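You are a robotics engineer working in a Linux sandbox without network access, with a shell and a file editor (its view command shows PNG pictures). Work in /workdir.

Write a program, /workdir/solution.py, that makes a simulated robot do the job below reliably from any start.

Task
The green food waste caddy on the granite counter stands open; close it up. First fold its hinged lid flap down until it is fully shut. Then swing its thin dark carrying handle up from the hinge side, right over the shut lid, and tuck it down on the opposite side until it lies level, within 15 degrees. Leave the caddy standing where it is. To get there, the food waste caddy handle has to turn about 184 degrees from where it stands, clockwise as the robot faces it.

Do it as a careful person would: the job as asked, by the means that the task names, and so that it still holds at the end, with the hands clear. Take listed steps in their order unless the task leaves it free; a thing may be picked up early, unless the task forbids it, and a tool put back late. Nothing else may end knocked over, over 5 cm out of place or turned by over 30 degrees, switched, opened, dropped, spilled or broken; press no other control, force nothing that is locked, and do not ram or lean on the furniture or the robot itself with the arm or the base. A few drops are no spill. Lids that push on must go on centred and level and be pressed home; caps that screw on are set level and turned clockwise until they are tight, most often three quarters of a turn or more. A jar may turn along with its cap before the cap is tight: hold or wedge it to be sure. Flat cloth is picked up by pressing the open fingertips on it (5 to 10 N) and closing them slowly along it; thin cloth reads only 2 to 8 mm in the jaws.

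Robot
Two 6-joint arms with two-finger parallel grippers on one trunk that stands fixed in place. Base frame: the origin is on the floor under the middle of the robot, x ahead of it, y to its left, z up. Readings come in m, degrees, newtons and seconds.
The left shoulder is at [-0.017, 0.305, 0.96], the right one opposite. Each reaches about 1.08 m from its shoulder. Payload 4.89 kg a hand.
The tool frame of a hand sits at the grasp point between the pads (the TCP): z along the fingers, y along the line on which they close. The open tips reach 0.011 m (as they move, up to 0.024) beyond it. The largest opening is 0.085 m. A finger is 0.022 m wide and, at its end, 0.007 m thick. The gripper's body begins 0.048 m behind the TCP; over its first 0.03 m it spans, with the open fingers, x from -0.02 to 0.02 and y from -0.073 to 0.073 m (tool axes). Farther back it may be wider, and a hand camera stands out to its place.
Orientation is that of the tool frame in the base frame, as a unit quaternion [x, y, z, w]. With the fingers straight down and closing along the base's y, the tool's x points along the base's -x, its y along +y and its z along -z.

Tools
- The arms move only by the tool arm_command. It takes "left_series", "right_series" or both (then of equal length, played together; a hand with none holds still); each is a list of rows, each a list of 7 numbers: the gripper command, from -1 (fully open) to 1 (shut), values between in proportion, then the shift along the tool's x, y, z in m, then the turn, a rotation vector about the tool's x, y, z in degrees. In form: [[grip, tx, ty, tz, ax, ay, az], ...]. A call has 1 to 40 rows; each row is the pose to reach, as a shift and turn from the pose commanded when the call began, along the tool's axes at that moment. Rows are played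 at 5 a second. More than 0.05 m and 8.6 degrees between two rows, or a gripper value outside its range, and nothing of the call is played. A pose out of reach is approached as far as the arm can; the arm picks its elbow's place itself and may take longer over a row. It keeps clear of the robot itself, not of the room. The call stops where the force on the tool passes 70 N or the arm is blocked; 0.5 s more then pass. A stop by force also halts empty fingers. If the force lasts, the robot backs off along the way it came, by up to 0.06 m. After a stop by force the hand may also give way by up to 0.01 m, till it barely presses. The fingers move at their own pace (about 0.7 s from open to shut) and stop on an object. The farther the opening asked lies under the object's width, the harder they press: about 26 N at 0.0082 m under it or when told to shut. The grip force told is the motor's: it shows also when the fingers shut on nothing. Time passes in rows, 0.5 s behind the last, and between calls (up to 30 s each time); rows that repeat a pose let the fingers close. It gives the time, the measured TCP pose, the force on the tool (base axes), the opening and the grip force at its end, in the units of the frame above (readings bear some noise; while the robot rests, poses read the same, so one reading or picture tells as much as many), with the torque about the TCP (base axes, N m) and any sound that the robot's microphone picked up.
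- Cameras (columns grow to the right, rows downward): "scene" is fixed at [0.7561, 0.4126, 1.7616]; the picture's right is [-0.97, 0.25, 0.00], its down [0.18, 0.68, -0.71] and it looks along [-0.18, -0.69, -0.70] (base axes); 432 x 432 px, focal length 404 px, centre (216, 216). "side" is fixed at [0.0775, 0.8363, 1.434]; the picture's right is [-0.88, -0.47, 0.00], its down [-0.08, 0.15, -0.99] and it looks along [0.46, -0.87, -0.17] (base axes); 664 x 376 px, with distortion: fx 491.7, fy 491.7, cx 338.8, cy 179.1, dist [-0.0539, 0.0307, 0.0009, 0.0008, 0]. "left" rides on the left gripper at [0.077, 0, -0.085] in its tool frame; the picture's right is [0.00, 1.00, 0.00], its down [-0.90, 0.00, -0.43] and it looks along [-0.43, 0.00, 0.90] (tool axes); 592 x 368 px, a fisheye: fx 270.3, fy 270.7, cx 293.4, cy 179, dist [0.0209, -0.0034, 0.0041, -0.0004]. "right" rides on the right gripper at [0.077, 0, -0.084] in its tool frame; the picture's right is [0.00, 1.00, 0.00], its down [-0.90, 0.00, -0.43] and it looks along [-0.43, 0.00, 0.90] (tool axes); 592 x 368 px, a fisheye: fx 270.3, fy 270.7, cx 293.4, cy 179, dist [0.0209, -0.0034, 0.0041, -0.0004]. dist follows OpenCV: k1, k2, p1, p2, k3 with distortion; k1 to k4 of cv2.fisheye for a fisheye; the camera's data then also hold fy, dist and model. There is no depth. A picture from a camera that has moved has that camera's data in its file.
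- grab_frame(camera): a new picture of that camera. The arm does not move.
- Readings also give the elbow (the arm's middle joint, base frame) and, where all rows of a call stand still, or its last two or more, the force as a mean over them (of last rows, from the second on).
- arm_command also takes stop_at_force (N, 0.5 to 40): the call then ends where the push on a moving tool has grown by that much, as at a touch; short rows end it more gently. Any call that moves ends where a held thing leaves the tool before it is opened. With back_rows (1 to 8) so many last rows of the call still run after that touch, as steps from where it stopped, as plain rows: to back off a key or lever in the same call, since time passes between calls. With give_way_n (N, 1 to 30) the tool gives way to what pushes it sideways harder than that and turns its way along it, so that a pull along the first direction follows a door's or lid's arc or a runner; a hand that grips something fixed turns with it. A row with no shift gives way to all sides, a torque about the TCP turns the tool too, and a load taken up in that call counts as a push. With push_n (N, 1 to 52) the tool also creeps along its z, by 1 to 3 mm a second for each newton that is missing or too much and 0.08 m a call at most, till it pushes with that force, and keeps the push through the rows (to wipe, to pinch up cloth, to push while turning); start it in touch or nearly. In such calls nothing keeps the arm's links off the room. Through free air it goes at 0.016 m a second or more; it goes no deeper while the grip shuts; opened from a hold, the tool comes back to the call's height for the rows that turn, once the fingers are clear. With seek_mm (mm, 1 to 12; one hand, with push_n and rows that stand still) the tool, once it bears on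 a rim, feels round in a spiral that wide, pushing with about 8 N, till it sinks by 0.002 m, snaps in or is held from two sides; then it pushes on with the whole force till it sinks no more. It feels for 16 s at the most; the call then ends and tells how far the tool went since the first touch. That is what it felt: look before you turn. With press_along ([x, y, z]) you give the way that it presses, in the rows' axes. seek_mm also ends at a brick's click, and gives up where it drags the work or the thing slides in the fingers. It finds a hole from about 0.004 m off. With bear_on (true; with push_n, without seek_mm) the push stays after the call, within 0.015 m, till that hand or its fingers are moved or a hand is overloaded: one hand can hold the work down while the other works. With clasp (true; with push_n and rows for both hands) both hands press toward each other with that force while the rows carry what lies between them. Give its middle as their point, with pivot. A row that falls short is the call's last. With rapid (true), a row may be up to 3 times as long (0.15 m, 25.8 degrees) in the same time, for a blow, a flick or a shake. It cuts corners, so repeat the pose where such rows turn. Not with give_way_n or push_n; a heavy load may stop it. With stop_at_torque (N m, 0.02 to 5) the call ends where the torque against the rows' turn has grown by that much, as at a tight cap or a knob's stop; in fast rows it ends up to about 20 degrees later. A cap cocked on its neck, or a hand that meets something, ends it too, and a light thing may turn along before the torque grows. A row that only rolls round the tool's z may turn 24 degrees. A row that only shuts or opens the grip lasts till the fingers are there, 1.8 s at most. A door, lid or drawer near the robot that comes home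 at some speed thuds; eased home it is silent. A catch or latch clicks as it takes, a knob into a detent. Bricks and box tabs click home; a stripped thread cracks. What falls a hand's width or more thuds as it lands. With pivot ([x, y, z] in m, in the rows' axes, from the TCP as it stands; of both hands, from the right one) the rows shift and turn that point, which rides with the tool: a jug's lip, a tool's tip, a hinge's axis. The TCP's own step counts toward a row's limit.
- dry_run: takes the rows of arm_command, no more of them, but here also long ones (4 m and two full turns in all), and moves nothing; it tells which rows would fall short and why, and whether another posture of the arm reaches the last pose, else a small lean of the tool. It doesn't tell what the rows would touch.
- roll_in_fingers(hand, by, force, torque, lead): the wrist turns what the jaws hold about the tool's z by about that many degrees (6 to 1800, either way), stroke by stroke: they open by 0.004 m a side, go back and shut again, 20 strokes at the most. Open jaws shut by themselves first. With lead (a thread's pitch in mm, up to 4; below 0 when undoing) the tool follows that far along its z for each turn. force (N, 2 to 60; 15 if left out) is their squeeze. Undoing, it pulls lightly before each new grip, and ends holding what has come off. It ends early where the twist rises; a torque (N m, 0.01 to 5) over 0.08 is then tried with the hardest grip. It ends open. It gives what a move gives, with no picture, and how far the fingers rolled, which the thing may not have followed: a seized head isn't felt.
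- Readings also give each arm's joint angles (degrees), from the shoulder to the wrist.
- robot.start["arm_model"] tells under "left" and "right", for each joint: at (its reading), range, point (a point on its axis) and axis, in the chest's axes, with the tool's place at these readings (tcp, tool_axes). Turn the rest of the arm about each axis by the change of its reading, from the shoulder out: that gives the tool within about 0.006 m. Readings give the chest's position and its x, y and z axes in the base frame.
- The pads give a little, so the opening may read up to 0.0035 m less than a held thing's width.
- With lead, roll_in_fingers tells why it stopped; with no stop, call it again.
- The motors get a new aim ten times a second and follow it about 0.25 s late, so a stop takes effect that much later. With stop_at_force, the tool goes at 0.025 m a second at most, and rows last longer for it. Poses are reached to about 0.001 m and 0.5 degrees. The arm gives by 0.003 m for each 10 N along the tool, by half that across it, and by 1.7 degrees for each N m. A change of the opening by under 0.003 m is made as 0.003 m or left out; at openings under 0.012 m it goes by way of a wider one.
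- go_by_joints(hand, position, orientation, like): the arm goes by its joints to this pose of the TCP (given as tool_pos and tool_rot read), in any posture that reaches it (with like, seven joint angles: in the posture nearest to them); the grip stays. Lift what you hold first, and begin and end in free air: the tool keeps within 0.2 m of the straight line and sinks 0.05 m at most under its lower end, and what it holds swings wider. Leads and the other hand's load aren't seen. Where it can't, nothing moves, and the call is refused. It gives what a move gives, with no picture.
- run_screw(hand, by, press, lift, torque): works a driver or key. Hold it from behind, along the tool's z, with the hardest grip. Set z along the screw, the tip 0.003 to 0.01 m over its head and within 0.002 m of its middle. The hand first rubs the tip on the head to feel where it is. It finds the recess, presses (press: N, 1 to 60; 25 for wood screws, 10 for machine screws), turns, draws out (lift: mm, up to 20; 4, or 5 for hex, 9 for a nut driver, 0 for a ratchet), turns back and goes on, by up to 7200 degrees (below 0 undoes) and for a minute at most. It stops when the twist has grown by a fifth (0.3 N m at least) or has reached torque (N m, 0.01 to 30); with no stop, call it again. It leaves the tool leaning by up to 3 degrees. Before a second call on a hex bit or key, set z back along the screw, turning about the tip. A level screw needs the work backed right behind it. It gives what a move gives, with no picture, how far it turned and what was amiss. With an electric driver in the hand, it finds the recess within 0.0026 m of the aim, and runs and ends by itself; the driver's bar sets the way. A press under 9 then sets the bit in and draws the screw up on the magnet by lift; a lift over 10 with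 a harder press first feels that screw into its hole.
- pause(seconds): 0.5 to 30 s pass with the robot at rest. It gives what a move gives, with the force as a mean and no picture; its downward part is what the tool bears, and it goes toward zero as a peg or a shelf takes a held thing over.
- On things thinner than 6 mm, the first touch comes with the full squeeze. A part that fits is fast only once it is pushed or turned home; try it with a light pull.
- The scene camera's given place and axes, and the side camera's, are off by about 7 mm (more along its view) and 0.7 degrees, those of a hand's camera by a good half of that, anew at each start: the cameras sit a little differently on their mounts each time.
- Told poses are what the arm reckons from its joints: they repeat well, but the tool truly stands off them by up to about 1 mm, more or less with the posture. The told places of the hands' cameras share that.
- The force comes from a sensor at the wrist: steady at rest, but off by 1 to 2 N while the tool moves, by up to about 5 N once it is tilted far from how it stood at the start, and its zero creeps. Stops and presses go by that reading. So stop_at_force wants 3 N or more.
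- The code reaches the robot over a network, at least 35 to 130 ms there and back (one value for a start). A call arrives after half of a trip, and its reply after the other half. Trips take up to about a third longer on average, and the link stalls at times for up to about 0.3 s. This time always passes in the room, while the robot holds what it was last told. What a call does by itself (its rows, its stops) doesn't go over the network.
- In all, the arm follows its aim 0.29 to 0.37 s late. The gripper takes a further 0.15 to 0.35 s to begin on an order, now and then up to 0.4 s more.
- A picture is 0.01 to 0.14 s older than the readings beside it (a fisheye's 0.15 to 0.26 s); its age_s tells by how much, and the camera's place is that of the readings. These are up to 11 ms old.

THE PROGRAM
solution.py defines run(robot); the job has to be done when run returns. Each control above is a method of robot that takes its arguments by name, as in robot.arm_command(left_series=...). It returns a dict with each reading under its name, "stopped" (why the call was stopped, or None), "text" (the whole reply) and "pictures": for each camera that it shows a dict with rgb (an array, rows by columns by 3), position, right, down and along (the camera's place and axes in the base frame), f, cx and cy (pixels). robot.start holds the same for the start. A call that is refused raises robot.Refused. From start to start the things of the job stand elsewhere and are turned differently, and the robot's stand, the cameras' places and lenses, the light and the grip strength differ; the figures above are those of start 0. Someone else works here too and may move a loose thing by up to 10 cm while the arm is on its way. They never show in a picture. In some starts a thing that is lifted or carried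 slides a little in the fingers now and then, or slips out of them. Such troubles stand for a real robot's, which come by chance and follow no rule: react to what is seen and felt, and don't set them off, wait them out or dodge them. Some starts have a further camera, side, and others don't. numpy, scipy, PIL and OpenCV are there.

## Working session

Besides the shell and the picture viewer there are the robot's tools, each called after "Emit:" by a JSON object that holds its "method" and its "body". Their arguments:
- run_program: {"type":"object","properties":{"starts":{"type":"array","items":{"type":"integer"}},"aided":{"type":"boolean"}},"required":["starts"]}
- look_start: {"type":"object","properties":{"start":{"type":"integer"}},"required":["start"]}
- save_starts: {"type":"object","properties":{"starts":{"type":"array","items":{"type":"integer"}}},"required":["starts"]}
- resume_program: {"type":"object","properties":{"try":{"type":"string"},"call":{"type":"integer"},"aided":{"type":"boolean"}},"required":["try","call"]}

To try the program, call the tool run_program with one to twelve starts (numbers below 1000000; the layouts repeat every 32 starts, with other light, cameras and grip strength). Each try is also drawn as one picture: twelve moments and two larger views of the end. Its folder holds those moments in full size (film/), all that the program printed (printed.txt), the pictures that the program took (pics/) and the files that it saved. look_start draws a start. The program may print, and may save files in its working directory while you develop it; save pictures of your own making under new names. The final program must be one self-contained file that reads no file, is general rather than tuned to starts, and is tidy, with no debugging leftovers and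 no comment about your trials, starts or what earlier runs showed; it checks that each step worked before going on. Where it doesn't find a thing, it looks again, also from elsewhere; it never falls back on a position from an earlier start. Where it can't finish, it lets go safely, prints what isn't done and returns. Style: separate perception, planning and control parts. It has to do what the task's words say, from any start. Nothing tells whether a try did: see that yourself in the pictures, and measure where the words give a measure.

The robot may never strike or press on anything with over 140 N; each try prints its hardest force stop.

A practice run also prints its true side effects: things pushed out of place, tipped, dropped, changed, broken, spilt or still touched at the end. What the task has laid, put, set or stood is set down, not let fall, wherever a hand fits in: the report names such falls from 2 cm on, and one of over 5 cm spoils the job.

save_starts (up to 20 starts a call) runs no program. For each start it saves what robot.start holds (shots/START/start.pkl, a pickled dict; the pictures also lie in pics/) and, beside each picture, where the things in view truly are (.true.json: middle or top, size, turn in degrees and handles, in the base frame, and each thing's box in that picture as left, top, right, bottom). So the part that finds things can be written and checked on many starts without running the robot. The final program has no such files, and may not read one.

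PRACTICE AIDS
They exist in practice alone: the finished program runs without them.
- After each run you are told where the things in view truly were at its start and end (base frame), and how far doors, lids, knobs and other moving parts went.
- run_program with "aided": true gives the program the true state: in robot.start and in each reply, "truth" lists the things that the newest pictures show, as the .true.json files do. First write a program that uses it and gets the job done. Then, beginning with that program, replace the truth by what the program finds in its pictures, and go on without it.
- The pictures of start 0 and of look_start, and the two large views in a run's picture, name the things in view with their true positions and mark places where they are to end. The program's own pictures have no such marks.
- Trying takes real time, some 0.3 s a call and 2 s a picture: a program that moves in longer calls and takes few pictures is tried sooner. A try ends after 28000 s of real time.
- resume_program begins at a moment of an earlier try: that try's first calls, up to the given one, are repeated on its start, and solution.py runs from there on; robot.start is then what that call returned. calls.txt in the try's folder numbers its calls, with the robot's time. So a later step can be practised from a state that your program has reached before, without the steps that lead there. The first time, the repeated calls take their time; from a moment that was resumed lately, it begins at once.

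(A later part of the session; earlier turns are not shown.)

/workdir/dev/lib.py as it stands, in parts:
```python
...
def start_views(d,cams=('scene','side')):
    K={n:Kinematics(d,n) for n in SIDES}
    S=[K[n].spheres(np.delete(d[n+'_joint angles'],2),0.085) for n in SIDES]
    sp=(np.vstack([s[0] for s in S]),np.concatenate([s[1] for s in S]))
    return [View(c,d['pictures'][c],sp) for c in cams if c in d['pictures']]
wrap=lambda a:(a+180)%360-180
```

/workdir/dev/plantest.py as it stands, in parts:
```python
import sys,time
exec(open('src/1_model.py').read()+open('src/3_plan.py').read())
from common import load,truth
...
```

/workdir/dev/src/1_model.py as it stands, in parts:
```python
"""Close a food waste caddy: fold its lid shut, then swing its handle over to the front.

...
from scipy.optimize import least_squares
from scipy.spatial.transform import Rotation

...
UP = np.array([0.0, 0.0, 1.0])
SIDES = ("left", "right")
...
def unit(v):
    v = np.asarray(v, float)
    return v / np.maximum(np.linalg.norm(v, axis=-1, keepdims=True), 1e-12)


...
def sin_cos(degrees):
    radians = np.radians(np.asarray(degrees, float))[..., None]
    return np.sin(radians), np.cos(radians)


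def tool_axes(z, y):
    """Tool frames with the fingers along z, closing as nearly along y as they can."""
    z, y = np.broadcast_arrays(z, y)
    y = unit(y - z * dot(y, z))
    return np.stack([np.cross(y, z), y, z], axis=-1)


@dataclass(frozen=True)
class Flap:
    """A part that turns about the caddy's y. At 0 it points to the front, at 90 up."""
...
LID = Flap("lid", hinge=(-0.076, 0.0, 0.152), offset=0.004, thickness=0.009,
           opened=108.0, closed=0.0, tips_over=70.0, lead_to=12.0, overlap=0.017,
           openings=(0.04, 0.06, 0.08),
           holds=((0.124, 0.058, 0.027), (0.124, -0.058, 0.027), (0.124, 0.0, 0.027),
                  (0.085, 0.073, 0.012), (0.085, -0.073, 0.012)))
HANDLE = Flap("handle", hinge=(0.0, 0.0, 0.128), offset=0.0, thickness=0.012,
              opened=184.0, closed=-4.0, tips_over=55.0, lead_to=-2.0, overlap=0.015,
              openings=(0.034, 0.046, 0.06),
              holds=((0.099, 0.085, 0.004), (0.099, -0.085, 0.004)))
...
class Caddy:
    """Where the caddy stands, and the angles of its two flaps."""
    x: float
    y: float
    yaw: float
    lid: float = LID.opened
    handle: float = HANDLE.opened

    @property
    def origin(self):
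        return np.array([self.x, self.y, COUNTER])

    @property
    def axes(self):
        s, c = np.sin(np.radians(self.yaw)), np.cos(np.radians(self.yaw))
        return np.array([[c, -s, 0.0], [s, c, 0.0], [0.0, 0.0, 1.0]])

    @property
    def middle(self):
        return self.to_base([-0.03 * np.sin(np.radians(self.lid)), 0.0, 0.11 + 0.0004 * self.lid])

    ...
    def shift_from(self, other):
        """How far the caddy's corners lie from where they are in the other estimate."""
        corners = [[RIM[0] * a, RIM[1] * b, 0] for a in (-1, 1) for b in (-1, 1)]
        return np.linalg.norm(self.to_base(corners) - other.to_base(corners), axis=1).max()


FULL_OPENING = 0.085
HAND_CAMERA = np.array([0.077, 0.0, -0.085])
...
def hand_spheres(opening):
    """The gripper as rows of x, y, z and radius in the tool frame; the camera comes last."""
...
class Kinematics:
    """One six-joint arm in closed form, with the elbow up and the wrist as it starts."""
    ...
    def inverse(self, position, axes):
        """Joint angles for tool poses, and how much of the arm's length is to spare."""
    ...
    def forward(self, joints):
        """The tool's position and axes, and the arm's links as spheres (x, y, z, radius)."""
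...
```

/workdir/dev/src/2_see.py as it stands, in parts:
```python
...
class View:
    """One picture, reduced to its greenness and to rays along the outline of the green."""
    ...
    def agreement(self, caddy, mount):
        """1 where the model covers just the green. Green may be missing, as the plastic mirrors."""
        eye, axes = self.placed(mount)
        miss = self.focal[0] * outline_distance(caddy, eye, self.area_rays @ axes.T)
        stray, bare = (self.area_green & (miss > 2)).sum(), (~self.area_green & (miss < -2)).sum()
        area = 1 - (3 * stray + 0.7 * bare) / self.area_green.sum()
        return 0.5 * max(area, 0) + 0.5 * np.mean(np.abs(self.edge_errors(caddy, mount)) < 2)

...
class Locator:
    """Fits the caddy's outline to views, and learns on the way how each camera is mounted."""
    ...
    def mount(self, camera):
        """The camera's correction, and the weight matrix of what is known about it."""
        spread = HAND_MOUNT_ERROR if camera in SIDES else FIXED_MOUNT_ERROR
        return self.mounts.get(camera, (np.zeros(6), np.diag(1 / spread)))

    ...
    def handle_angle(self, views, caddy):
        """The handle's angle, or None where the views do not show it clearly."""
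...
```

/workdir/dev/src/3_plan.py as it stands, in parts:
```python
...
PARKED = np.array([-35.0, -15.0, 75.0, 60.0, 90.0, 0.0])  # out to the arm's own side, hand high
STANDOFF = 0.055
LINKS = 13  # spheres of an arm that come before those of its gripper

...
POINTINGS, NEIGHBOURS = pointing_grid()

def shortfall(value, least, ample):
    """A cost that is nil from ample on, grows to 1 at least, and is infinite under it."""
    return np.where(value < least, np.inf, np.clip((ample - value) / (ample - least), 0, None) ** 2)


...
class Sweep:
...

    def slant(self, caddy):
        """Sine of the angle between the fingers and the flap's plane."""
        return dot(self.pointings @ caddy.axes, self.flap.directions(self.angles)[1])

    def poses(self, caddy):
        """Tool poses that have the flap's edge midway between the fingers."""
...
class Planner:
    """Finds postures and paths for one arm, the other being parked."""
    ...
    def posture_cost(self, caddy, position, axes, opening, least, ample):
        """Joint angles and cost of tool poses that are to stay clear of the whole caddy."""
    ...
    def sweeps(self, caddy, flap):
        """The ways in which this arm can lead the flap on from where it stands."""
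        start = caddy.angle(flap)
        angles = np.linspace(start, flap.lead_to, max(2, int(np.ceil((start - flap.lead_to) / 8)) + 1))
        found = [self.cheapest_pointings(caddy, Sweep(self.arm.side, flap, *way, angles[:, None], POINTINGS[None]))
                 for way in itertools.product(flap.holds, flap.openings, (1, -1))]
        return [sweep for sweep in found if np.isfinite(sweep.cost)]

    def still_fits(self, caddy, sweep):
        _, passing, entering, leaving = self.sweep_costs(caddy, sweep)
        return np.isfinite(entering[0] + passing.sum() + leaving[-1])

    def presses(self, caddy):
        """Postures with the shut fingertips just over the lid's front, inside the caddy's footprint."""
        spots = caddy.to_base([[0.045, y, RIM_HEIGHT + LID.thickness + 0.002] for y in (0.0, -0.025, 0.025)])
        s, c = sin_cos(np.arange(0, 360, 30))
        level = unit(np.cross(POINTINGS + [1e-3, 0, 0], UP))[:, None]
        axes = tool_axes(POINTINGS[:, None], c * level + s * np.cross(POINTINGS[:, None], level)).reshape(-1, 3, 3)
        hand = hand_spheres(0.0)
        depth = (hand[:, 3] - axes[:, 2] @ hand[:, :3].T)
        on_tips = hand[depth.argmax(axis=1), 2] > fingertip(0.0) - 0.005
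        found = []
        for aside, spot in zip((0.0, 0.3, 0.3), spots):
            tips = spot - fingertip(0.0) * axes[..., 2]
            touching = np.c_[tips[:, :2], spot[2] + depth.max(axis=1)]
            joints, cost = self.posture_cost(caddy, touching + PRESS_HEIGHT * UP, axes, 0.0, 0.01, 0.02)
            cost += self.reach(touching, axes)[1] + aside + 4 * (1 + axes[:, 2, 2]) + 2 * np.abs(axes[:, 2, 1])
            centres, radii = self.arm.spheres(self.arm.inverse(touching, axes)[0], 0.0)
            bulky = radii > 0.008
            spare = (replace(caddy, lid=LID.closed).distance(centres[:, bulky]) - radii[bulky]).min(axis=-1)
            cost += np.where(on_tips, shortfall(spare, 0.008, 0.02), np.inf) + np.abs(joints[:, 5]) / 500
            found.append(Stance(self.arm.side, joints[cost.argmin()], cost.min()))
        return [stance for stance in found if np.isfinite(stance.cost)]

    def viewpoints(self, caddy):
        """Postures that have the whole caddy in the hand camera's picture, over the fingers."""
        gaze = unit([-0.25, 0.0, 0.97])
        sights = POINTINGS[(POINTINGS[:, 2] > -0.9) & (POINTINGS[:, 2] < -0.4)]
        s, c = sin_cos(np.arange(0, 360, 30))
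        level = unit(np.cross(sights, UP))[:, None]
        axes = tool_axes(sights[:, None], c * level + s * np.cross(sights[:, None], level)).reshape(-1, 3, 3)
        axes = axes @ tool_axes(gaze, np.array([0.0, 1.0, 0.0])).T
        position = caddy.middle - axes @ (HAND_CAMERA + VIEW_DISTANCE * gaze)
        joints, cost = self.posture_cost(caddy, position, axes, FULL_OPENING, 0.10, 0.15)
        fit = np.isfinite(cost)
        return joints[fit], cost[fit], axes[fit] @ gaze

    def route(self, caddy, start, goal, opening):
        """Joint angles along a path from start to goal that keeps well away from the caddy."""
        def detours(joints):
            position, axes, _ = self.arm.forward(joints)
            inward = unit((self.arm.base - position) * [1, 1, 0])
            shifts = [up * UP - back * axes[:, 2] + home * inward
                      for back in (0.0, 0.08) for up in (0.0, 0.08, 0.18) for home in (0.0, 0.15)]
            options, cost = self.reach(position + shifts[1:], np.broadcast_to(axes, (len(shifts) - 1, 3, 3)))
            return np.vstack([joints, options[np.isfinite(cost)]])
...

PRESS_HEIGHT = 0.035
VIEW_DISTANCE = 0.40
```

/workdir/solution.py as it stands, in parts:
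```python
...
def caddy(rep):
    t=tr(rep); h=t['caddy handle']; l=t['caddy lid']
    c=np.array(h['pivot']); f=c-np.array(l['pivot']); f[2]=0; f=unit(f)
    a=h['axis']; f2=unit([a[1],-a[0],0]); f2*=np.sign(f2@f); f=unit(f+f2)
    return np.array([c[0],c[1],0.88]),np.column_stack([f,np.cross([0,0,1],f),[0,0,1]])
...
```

View /tmp/m.png

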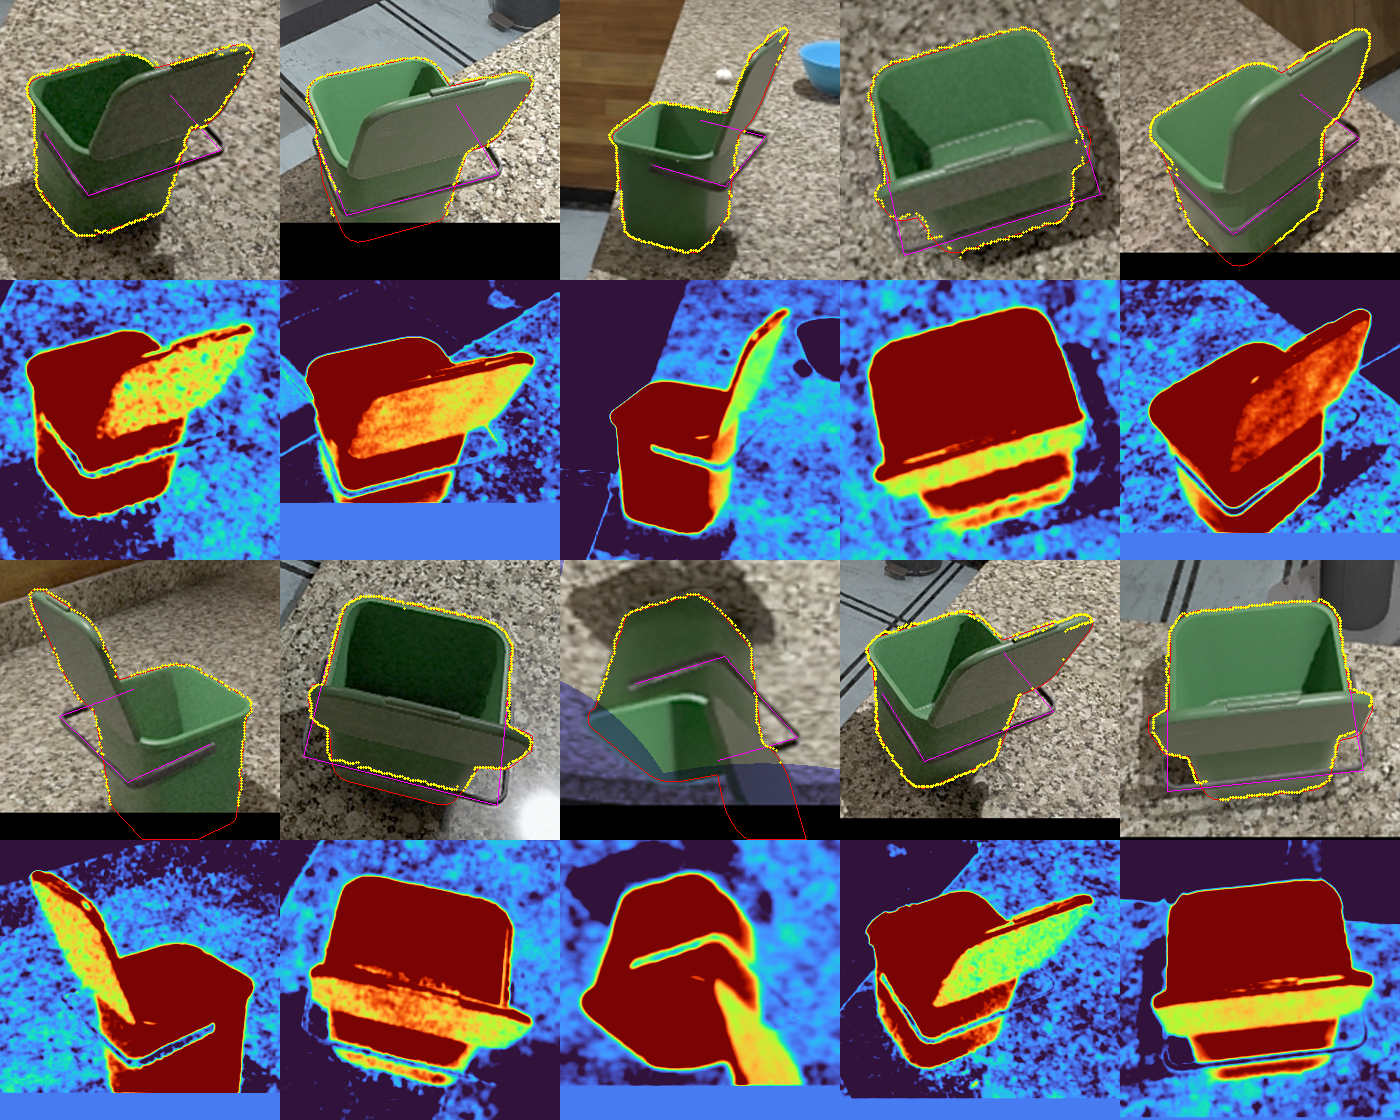

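```bash
cd /workdir/dev; python3 - <<'E'
p='src/3_plan.py'; s=open(p).read()
s=s.replace('''

PRESS_HEIGHT = 0.035
VIEW_DISTANCE = 0.40
''','\n')
s=s.replace('STANDOFF = 0.055\n','STANDOFF = 0.055  # back along the fingers, before they take a flap and after they leave it\nVIEW_DISTANCE = 0.40\n')
s=s.replace('touching + PRESS_HEIGHT * UP','touching + press_height(caddy) * UP')
s=s.replace('''@dataclass(frozen=True)
class Sweep:''','''def press_height(caddy):
    """How far over the shut lid a press begins."""
    return 0.025 + 0.14 * np.sin(np.radians(caddy.lid))


@dataclass(frozen=True)
class Sweep:''')
s=s.replace('''    def slant(self, caddy):''','''    @property
    def way(self):
        return self.side, self.hold, self.flip

    def slant(self, caddy):''')
a=s.index('    def viewpoints'); b=s.index('    def route')
s=s[:a]+'''    def viewpoint(self, caddy, start, earlier):
        """Joint angles that show the hand camera the caddy's side, unlike the earlier ones."""
        gaze = unit([-0.25, 0.0, 0.97])  # in the tool frame, passing over the fingers
        sights = POINTINGS[(POINTINGS[:, 2] > -0.85) & (POINTINGS[:, 2] < -0.4)]
        axes = rolled(sights) @ tool_axes(gaze, np.array([0.0, 1.0, 0.0])).T
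        position = caddy.middle - axes @ (HAND_CAMERA + VIEW_DISTANCE * gaze)
        joints, cost = self.posture_cost(caddy, position, axes, FULL_OPENING, 0.10, 0.15)
        cost += np.abs(joints - start).max(axis=1) / 100 + 4 * (1 - np.abs(axes @ gaze @ caddy.axes[:, 1]))
        for other in earlier:
            seen = self.arm.forward(other)[1]
            cost += 2 * (1 + axes[..., 1] @ seen[:, 1]) + 2 * shortfall(-axes @ gaze @ (seen @ gaze), -1.01, -0.85)
        return joints[cost.argmin()] if np.isfinite(cost.min()) else None

'''+s[b:]
s=s.replace('''        s, c = sin_cos(np.arange(0, 360, 30))
        level = unit(np.cross(POINTINGS + [1e-3, 0, 0], UP))[:, None]
        axes = tool_axes(POINTINGS[:, None], c * level + s * np.cross(POINTINGS[:, None], level)).reshape(-1, 3, 3)
        hand = hand_spheres(0.0)
''','''        axes, hand = rolled(POINTINGS), hand_spheres(0.0)
''')
s=s.replace('''def shortfall(''','''def rolled(pointings):
    """Tool frames for these finger directions, each in twelve rolls."""
    s, c = sin_cos(np.arange(0, 360, 30))
    z = pointings[:, None]
    level = unit(np.cross(z + [1e-3, 0, 0], UP))
    return tool_axes(z, c * level + s * np.cross(z, level)).reshape(-1, 3, 3)


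def shortfall(''')
open(p,'w').write(s)
p='src/1_model.py'; s=open(p).read()
s=s.replace('import Rotation','import Rotation, Slerp'); open(p,'w').write(s)
E
cat > src/4_ctl.py <<'E'
# ======================================================================================
# Control
# ======================================================================================

TRAVEL_STEP, CAREFUL_STEP, TURN_STEP = 0.04, 0.008, 7.5  # from one row to the next
GUARD_FORCE = 12.0


class Controller:
    """Sends the arms along poses, and keeps the newest readings."""

    def __init__(self, robot):
        self.robot = robot
        self.reading = robot.start
        self.arms = {side: Kinematics(robot.start, side) for side in SIDES}
        self.openings = dict.fromkeys(SIDES, FULL_OPENING)
        self.fixed_cameras = [name for name in robot.start["pictures"] if name not in SIDES]
        self.clicks = 0

    def pose(self, side):
        return (np.array(self.reading[f"{side}_tool_pos"], float),
                Rotation.from_quat(self.reading[f"{side}_tool_rot"]).as_matrix())

    def joints(self, side):
        return np.delete(np.array(self.reading[f"{side}_joint angles"], float), 2)

    def note(self, reply):
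        self.reading = reply
        self.clicks += any(line.startswith("heard") and "click" in line for line in reply["text"].splitlines())

    def views(self, cameras):
        """New views from these cameras, once the arms have come to rest."""
        self.note(self.robot.pause(seconds=0.5))
        arms = [self.arms[side].spheres(self.joints(side), self.reading[f"{side}_opening"]) for side in SIDES]
        spheres = tuple(np.concatenate(part) for part in zip(*arms))
        return [View(name, self.robot.grab_frame(camera=name)["pictures"][name], spheres) for name in cameras]

    def follow(self, side, positions, axes, step, **options):
        """Moves the tool through the poses. True if it got to the last one unhindered."""
        here, turned = self.pose(side)
        positions = np.vstack([here, positions])
        rotations = Rotation.from_matrix(np.concatenate([[turned], axes]))
        turns = np.degrees((rotations[:-1].inv() * rotations[1:]).magnitude())
        shifts = np.linalg.norm(np.diff(positions, axis=0), axis=1)
        progress = np.concatenate([[0], np.cumsum(np.maximum(shifts / step, turns / TURN_STEP) + 1e-6)])
        stops = np.linspace(0, progress[-1], int(progress[-1]) + 2)[1:]
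        aims = np.column_stack([np.interp(stops, progress, column) for column in positions.T])
        aim_axes = Slerp(progress, rotations)(stops).as_matrix()
        grip = 1 - 2 * self.openings[side] / FULL_OPENING

        for part in np.array_split(np.arange(len(stops)), int(np.ceil(len(stops) / 40))):
            here, turned = self.pose(side)
            rows = np.column_stack([np.full(len(part), grip), (aims[part] - here) @ turned,
                                    Rotation.from_matrix(turned.T @ aim_axes[part]).as_rotvec(degrees=True)])
            self.note(self.robot.arm_command(**{f"{side}_series": rows.tolist()}, **options))
            if self.reading["stopped"] or np.linalg.norm(self.pose(side)[0] - aims[part[-1]]) > 0.012:
                return False
        return True

    def travel(self, side, path, opening):
        """Moves along joint angles through free air, setting the fingers on the way."""
        self.openings[side] = opening
        return self.follow(side, *self.arms[side].forward(path)[:2], TRAVEL_STEP)

    def feel_along(self, side, positions, axes, force=GUARD_FORCE):
        """Moves slowly through the poses, stopping where the tool meets this force."""
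        return self.follow(side, positions, axes, CAREFUL_STEP, stop_at_force=force)

    def shift(self, side, by):
        position, axes = self.pose(side)
        return self.follow(side, [position + by], [axes], CAREFUL_STEP)

    def withdraw(self, side):
        """Draws the fingers straight back from whatever lies between them."""
        goal = self.pose(side)[0] - STANDOFF * self.pose(side)[1][:, 2]
        return any(self.shift(side, goal - self.pose(side)[0]) for _ in range(2))

    def press_down(self, side, depth, force):
        """Lowers the tool by this depth at most. True if it met the force on the way."""
        position, axes = self.pose(side)
        self.follow(side, [position - depth * UP], [axes], CAREFUL_STEP / 2, stop_at_force=force)
        return bool(self.reading["stopped"])


# ======================================================================================
# The job
# ======================================================================================

ATTEMPTS = 6
LATCH_FORCES = (12.0, 24.0, 40.0)
LID_DOWN, LID_SHUT, HANDLE_LEVEL = 25.0, 2.0, 10.0
MOVED = 0.012  # a new estimate this far from the last means that the caddy was moved


class Unfinished(Exception):
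    """A step of the job could not be done."""


class Job:
    def __init__(self, robot):
        self.control = Controller(robot)
        self.locator = Locator()
        arms = self.control.arms
        self.planners = {side: Planner(arms[side], arms[other]) for side, other in (SIDES, SIDES[::-1])}
        self.caddy = None
        self.active = None       # the arm that is not parked
        self.calibrated = set()  # hands whose camera mount is known

    # ---- moving about

    def go(self, side, joints, opening=None, caddy=None):
        """Takes an arm to a posture, round the caddy. True if it arrived."""
        opening = self.control.openings[side] if opening is None else opening
        for _ in range(2):
            path = self.planners[side].route(caddy or self.caddy, self.control.joints(side), joints, opening)
            if path is not None and self.control.travel(side, path, opening):
                return True
            self.control.withdraw(side)
        return False

    def use(self, side, caddy=None):
        """Makes room for this arm by parking the other."""
        if side != self.active:
            other = SIDES[side == SIDES[0]]
            if not self.go(other, PARKED, caddy=caddy):
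                raise Unfinished(f"the {other} arm cannot be moved out of the way")
            self.active = side

    # ---- looking

    def views(self):
        return self.control.views(self.control.fixed_cameras + [self.active])

    def find(self):
        """Finds the caddy from where the robot stands, else by looking along the counter."""
        fixed = self.control.views(self.control.fixed_cameras)
        self.caddy = self.locator.locate(fixed) or self.locator.locate(fixed + self.control.views(SIDES))
        for side, y in (("right", 0.0), ("right", -0.4), ("left", 0.0), ("left", 0.4)):
            if self.caddy:
                return
            spot = Caddy(0.75, y, 90.0)
            joints = self.planners[side].viewpoint(spot, self.control.joints(side), [])
            self.use(side, spot)
            if joints is not None and self.go(side, joints, caddy=spot):
                self.caddy = self.locator.locate(self.views()[-1:])
        if not self.caddy:
            raise Unfinished("the caddy is nowhere to be seen")

    def looks(self):
        """Looks from one viewpoint after another, and yields the views that show the caddy."""
        side, earlier = self.active, []
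        for _ in range(ATTEMPTS):
            joints = self.planners[side].viewpoint(self.caddy, self.control.joints(side), earlier[-2:])
            if joints is None:
                break
            earlier.append(joints)
            self.go(side, joints)
            views = self.views()
            seen = self.locator.locate(views, self.caddy) or self.locator.locate(views[-1:], self.caddy)
            if seen:
                self.caddy = seen
                yield views

    def look(self):
        if next(self.looks(), None) is None:
            raise Unfinished("the caddy is no longer seen standing upright")

    def calibrate(self):
        """Two looks with the hand turned between them tell its camera's error from the caddy's place."""
        before, earlier = None, []
        for views in self.looks():
            if before and self.caddy.shift_from(before) < 2 * MOVED:
                seen = self.locator.locate(earlier + views, self.caddy, learn=True)
                if seen:
                    self.caddy = seen
                    self.calibrated.add(self.active)
                    return
            before, earlier = self.caddy, views
        raise Unfinished("the caddy cannot be measured closely")

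    def still_there(self):
        """Looks from where the hand is. False if the caddy is not as it was thought to be."""
        before = self.caddy
        seen = self.locator.locate(self.views(), before)
        if seen is None:
            self.look()
            return False
        self.caddy = seen
        return seen.shift_from(before) < MOVED and abs(seen.lid - before.lid) < 10

    def read_handle(self):
        for views in self.looks():
            angle = self.locator.handle_angle(views, self.caddy)
            if angle is not None:
                self.caddy = replace(self.caddy, handle=angle)
                return angle
        raise Unfinished("the handle's position cannot be seen")

    # ---- working

    def choose(self, options):
        """The cheapest of the options of both arms; its arm is made ready for it."""
        while True:
            found = [option for planner in self.planners.values() for option in options(planner)]
            if not found:
                return None
            best = min(found, key=lambda option: option.cost + 3 * (option.side != self.active))
            self.use(best.side)
            if best.side in self.calibrated:
                return best
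            self.calibrate()

    def lead(self, flap, tried):
        """One go at leading a flap over. False if it was given up before the flap was touched."""
        sweep = self.choose(lambda planner: [replace(s, cost=s.cost + 10 * tried.count(s.way))
                                             for s in planner.sweeps(self.caddy, flap)])
        if sweep is None:
            raise Unfinished(f"the {flap.name} is out of reach")
        side, planner = sweep.side, self.planners[sweep.side]

        positions, axes = sweep.poses(self.caddy)
        before_it = planner.arm.inverse(positions[0] - STANDOFF * axes[0][:, 2], axes[0])[0]
        if not self.go(side, before_it, sweep.opening):
            tried.append(sweep.way)
            return False
        if not self.still_there() or not planner.still_fits(self.caddy, sweep):
            return False

        tried.append(sweep.way)
        positions, axes = sweep.poses(self.caddy)
        taken = self.control.feel_along(side, [positions[0] - STANDOFF * axes[0][:, 2], positions[0]], axes[[0, 0]])
        if taken and self.still_there() and self.control.feel_along(side, *sweep.poses(self.caddy)):
            self.caddy = replace(self.caddy, **{flap.name: flap.closed})
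        self.control.withdraw(side)
        return True

    def fold_lid(self):
        tried = []
        for _ in range(ATTEMPTS):
            if self.caddy.lid < LID_DOWN:
                return
            if self.lead(LID, tried):
                self.still_there()
        if self.caddy.lid >= LID_DOWN:
            raise Unfinished("the lid is still open")

    def latch_lid(self):
        """Presses the lid, harder each time, until its catch clicks or it is seen to lie flat."""
        for _ in range(ATTEMPTS):
            stance = self.choose(lambda planner: planner.presses(self.caddy))
            if stance is None:
                raise Unfinished("the lid cannot be reached to press it home")
            side, height = stance.side, press_height(self.caddy)
            if not self.go(side, stance.joints, 0.0) or not self.still_there():
                continue
            top, clicks = self.control.pose(side)[0], self.control.clicks
            for force in LATCH_FORCES:
                met = self.control.press_down(side, self.control.pose(side)[0][2] - top[2] + height + 0.03, force)
                if not met or self.control.clicks > clicks:
                    break
            self.control.shift(side, top - self.control.pose(side)[0])
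            if self.control.clicks == clicks:
                self.look()
            if self.control.clicks > clicks or self.caddy.lid < LID_SHUT:
                self.caddy = replace(self.caddy, lid=LID.closed)
                return
            self.fold_lid()
        raise Unfinished("the lid is down but not pressed home")

    def swing_handle(self):
        tried = []
        for _ in range(ATTEMPTS):
            if self.lead(HANDLE, tried) and self.read_handle() < HANDLE_LEVEL:
                return
        raise Unfinished("the handle does not lie level at the front")

    def clear_away(self):
        if self.active and self.caddy:
            self.go(self.active, PARKED)


def run(robot):
    job = Job(robot)
    to_do = [("find the caddy", job.find), ("fold the lid down", job.fold_lid),
             ("press the lid home", job.latch_lid), ("swing the handle over", job.swing_handle)]
    try:
        while to_do:
            to_do[0][1]()
            to_do.pop(0)
        print("The lid is shut and the handle lies level at the front.")
    except (Unfinished, robot.Refused) as reason:
        print(f"Not done: {', '.join(name for name, _ in to_do)}. Reason: {reason}")
    job.clear_away()
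E
cat > tail.py <<'E'


# ---- development tail
import pickle, time
_log=[]; _truth={}
def _tr(rep):
    for t in rep.get('truth') or []: _truth[t['name'].replace('food waste caddy','c')]=t
def _true():
    if 'c handle' not in _truth or 'c lid' not in _truth: return None
    h,l=_truth['c handle'],_truth['c lid']; c=np.array(h['pivot']); f=unit((c-l['pivot'])[:2]); a=h['axis']; f2=unit([a[1],-a[0]]); f=f+2*f2*np.sign(f2@f)
    return Caddy(c[0],c[1],np.degrees(np.arctan2(f[1],f[0])),l['now'],90-h['now'])
_note=Controller.note
def note(self,reply):
    _note(self,reply); _tr(reply)
    ex=[l for l in reply['text'].splitlines() if not l.startswith(('clock','left_','right_','chest','left joints','right joints'))]
    if ex: print('   !',reply['clock'],' | '.join(ex)[:200],reply['left_force'],reply['right_force'])
Controller.note=note
_views=Controller.views
def views(self,cams):
    V=_views(self,cams); t=_true(); _log.append(dict(t=self.reading['clock'],true=t and vars(t),views=[(v.camera,v.picture,v.robot_spheres) for v in V])); return V
Controller.views=views
_loc=Locator.locate
def locate(self,views,last=None,learn=False):
    t0=time.process_time(); c=_loc(self,views,last,learn); t=_true()
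    s=f'  see{"*" if learn else ""} '+(f'{c.x:.3f} {c.y:.3f} {c.yaw:.1f} lid {c.lid:.1f}' if c else 'None')
    if c and t: s+=f' ERR {1000*(c.x-t.x):.1f} {1000*(c.y-t.y):.1f} {(c.yaw-t.yaw+180)%360-180:.1f} lid {c.lid-t.lid:.1f}'
    if c: s+=' '+str({v.camera:round(float(v.agreement(c,self.mount(v.camera)[0])),2) for v in views if v.shows_green})
    print(s,f'{time.process_time()-t0:.1f}s'); return c
Locator.locate=locate
_ha=Locator.handle_angle
def ha(self,views,c):
    a=_ha(self,views,c); print('  handle',a); return a
Locator.handle_angle=ha
_ch=Job.choose
def choose(self,o):
    b=_ch(self,o)
    if isinstance(b,Sweep): print('PLAN',b.flap.name,b.side,b.hold,b.opening,b.flip,f'cost {b.cost:.1f} end {b.angles[-1]:.0f}',b.pointings[[0,-1]].round(2).tolist())
    elif b: print('PLAN press',b.side,b.joints.round(),round(b.cost,1))
    return b
Job.choose=choose
_fo=Controller.follow
def follow(self,side,P,A,step,**kw):
    ok=_fo(self,side,P,A,step,**kw); p,a=self.pose(side); t=_true()
    e=np.linalg.norm(p-P[-1])*1000; r=np.degrees(Rotation.from_matrix(a.T@A[-1]).magnitude())
    if step<TRAVEL_STEP or not ok or e>4: print(f'  move t={self.reading["clock"]} {ok} {kw.get("stop_at_force","")} err {e:.1f}mm {r:.1f}d z={p[2]:.4f}',t and f'TRUE {t.x:.3f} {t.y:.3f} {t.yaw:.1f} lid {t.lid} han {t.handle:.0f}')
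    return ok
Controller.follow=follow
_run=run
def run(robot):
    _tr(robot.start)
    try: _run(robot)
    finally: pickle.dump(_log,open('log.pkl','wb'))
E
cat > build.sh <<'E'
#!/bin/bash
cd /workdir/dev; cat src/[1-4]_*.py > ../solution.py; [ "$1" = final ] || cat tail.py >> ../solution.py; python3 -m py_compile ../solution.py && rm -rf ../__pycache__ && wc -l ../solution.py
E
chmod +x build.sh; ./build.sh
```

```text
1133 ../solution.py
```

Emit:
{"method": "run_program", "body": {"starts": [0], "aided": true}}

```text
start 0: the program ran to its end; ended at 101 s after 55 calls; force stops 0; side effects: none; picture: runs/006_start0/film.png
truly, at the start (base frame, m): food waste caddy lid middle [0.871, -0.081, 1.103], turned to 108.0 degrees (shut 0.0, open 108.0); food waste caddy handle middle [0.86, -0.108, 1.003], turned to -94.0 degrees (shut -94.0, open 94.0)
truly, at the end (base frame, m): food waste caddy lid middle [0.83, -0.178, 1.036], turned to -0.0 degrees (shut 0.0, open 108.0); food waste caddy handle middle [0.8, -0.246, 1.003], turned to 94.0 degrees (shut -94.0, open 94.0)
truly, parts that move: food waste caddy lid turns from 0 (shut) to 108 (open) degrees: 108 at the start, -0 to 108 on the way, -0 at the end; food waste caddy handle turns from -94 (shut) to 94 (open) degrees: -94 at the start, -94 to 94 on the way, 94 at the end; tub drawer slides from 0 (shut) to 380 (open) mm: 0 at the start, 0 to 0 on the way, 0 at the end; utensil drawer slides from 0 (shut) to 380 (open) mm: 0 at the start, 0 to 0 on the way, 0 at the end
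  see 0.821 -0.173 246.1 lid 108.0 ERR -9.3 3.6 -0.5 lid 0.0 {'scene': 0.4, 'side': 0.69} 1.4s
  see 0.825 -0.181 246.9 lid 108.0 ERR -4.8 -3.8 0.3 lid 0.0 {'scene': 0.43, 'side': 0.75, 'right': 0.97} 0.2s
  see 0.830 -0.173 247.4 lid 108.0 ERR -0.1 4.2 0.8 lid 0.0 {'scene': 0.31, 'side': 0.49, 'right': 0.84} 0.2s
  see* 0.835 -0.178 247.3 lid 108.0 ERR 5.1 -1.1 0.7 lid 0.0 {'scene': 0.97, 'side': 0.99, 'right': 0.95} 0.5s
PLAN lid right (0.124, -0.058, 0.027) 0.04 1 cost 5.1 end 20 [[0.9, -0.11, -0.43], [0.9, -0.11, -0.43]]
  see 0.836 -0.177 247.4 lid 108.0 ERR 5.6 0.1 0.8 lid 0.0 {'scene': 0.98, 'side': 0.99, 'right': 0.79} 0.2s
  move t=34.5 True 12.0 err 0.4mm 0.2d z=1.1588 TRUE 0.830 -0.177 -113.4 lid 108.0 han 184
  see 0.836 -0.178 247.4 lid 108.0 ERR 6.5 -0.6 0.8 lid 0.0 {'scene': 0.99, 'side': 0.99, 'right': 0.51} 0.2s
  move t=44.9 True 12.0 err 1.0mm 0.3d z=1.0862 TRUE 0.830 -0.177 -113.4 lid 16.0 han 184
  move t=47.1 True  err 0.5mm 0.2d z=1.1096 TRUE 0.830 -0.177 -113.4 lid 2.6 han 184
  see 0.835 -0.178 247.1 lid 2.9 ERR 5.5 -1.3 0.5 lid 0.3 {'scene': 0.98, 'side': 0.99, 'right': 0.97} 0.2s
PLAN press right [ 5. 35. 52. 95. 91.  5.] 0.1
  see 0.834 -0.180 246.8 lid 1.8 ERR 4.4 -3.0 0.2 lid -0.8 {'scene': 0.97, 'side': 0.99, 'right': 0.38} 0.4s
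   ! 58.3 heard: click | stopped in row 12 (right hand): the force on the tool changed by as much as was asked; the commanded pose now lies on the row's line, as far along as the tool got [-0.3, -0.2, 0.4] [-0.2, -0.3, 1.9]
  move t=58.3 False 12.0 err 29.8mm 0.1d z=1.0665 TRUE 0.830 -0.177 -113.4 lid -0.0 han 184
  move t=60.1 True  err 0.5mm 0.1d z=1.0987 TRUE 0.830 -0.177 -113.4 lid -0.0 han 184
PLAN handle right (0.099, -0.085, 0.004) 0.046 1 cost 11.1 end -2 [[0.9, -0.11, -0.43], [0.8, -0.34, -0.49]]
  see 0.833 -0.176 247.1 lid 0.5 ERR 3.4 0.6 0.5 lid 0.5 {'scene': 0.97, 'side': 0.99, 'right': 0.55} 0.2s
  move t=72.0 True 12.0 err 0.7mm 0.0d z=1.0062 TRUE 0.830 -0.177 -113.4 lid -0.0 han 184
  see 0.834 -0.176 247.3 lid 0.3 ERR 4.5 0.5 0.7 lid 0.3 {'scene': 0.96, 'side': 0.98, 'right': 0.33} 3.3s
  move t=90.1 True 12.0 err 1.9mm 0.3d z=1.0126 TRUE 0.830 -0.177 -113.4 lid -0.0 han -4
  move t=92.3 True  err 0.8mm 0.1d z=1.0387 TRUE 0.830 -0.177 -113.4 lid -0.0 han -4
  see 0.836 -0.179 246.5 lid 0.1 ERR 5.7 -1.9 -0.1 lid 0.1 {'scene': 1.0, 'side': 1.0, 'right': 0.97} 0.2s
  handle -4.0
The lid is shut and the handle lies level at the front.
```

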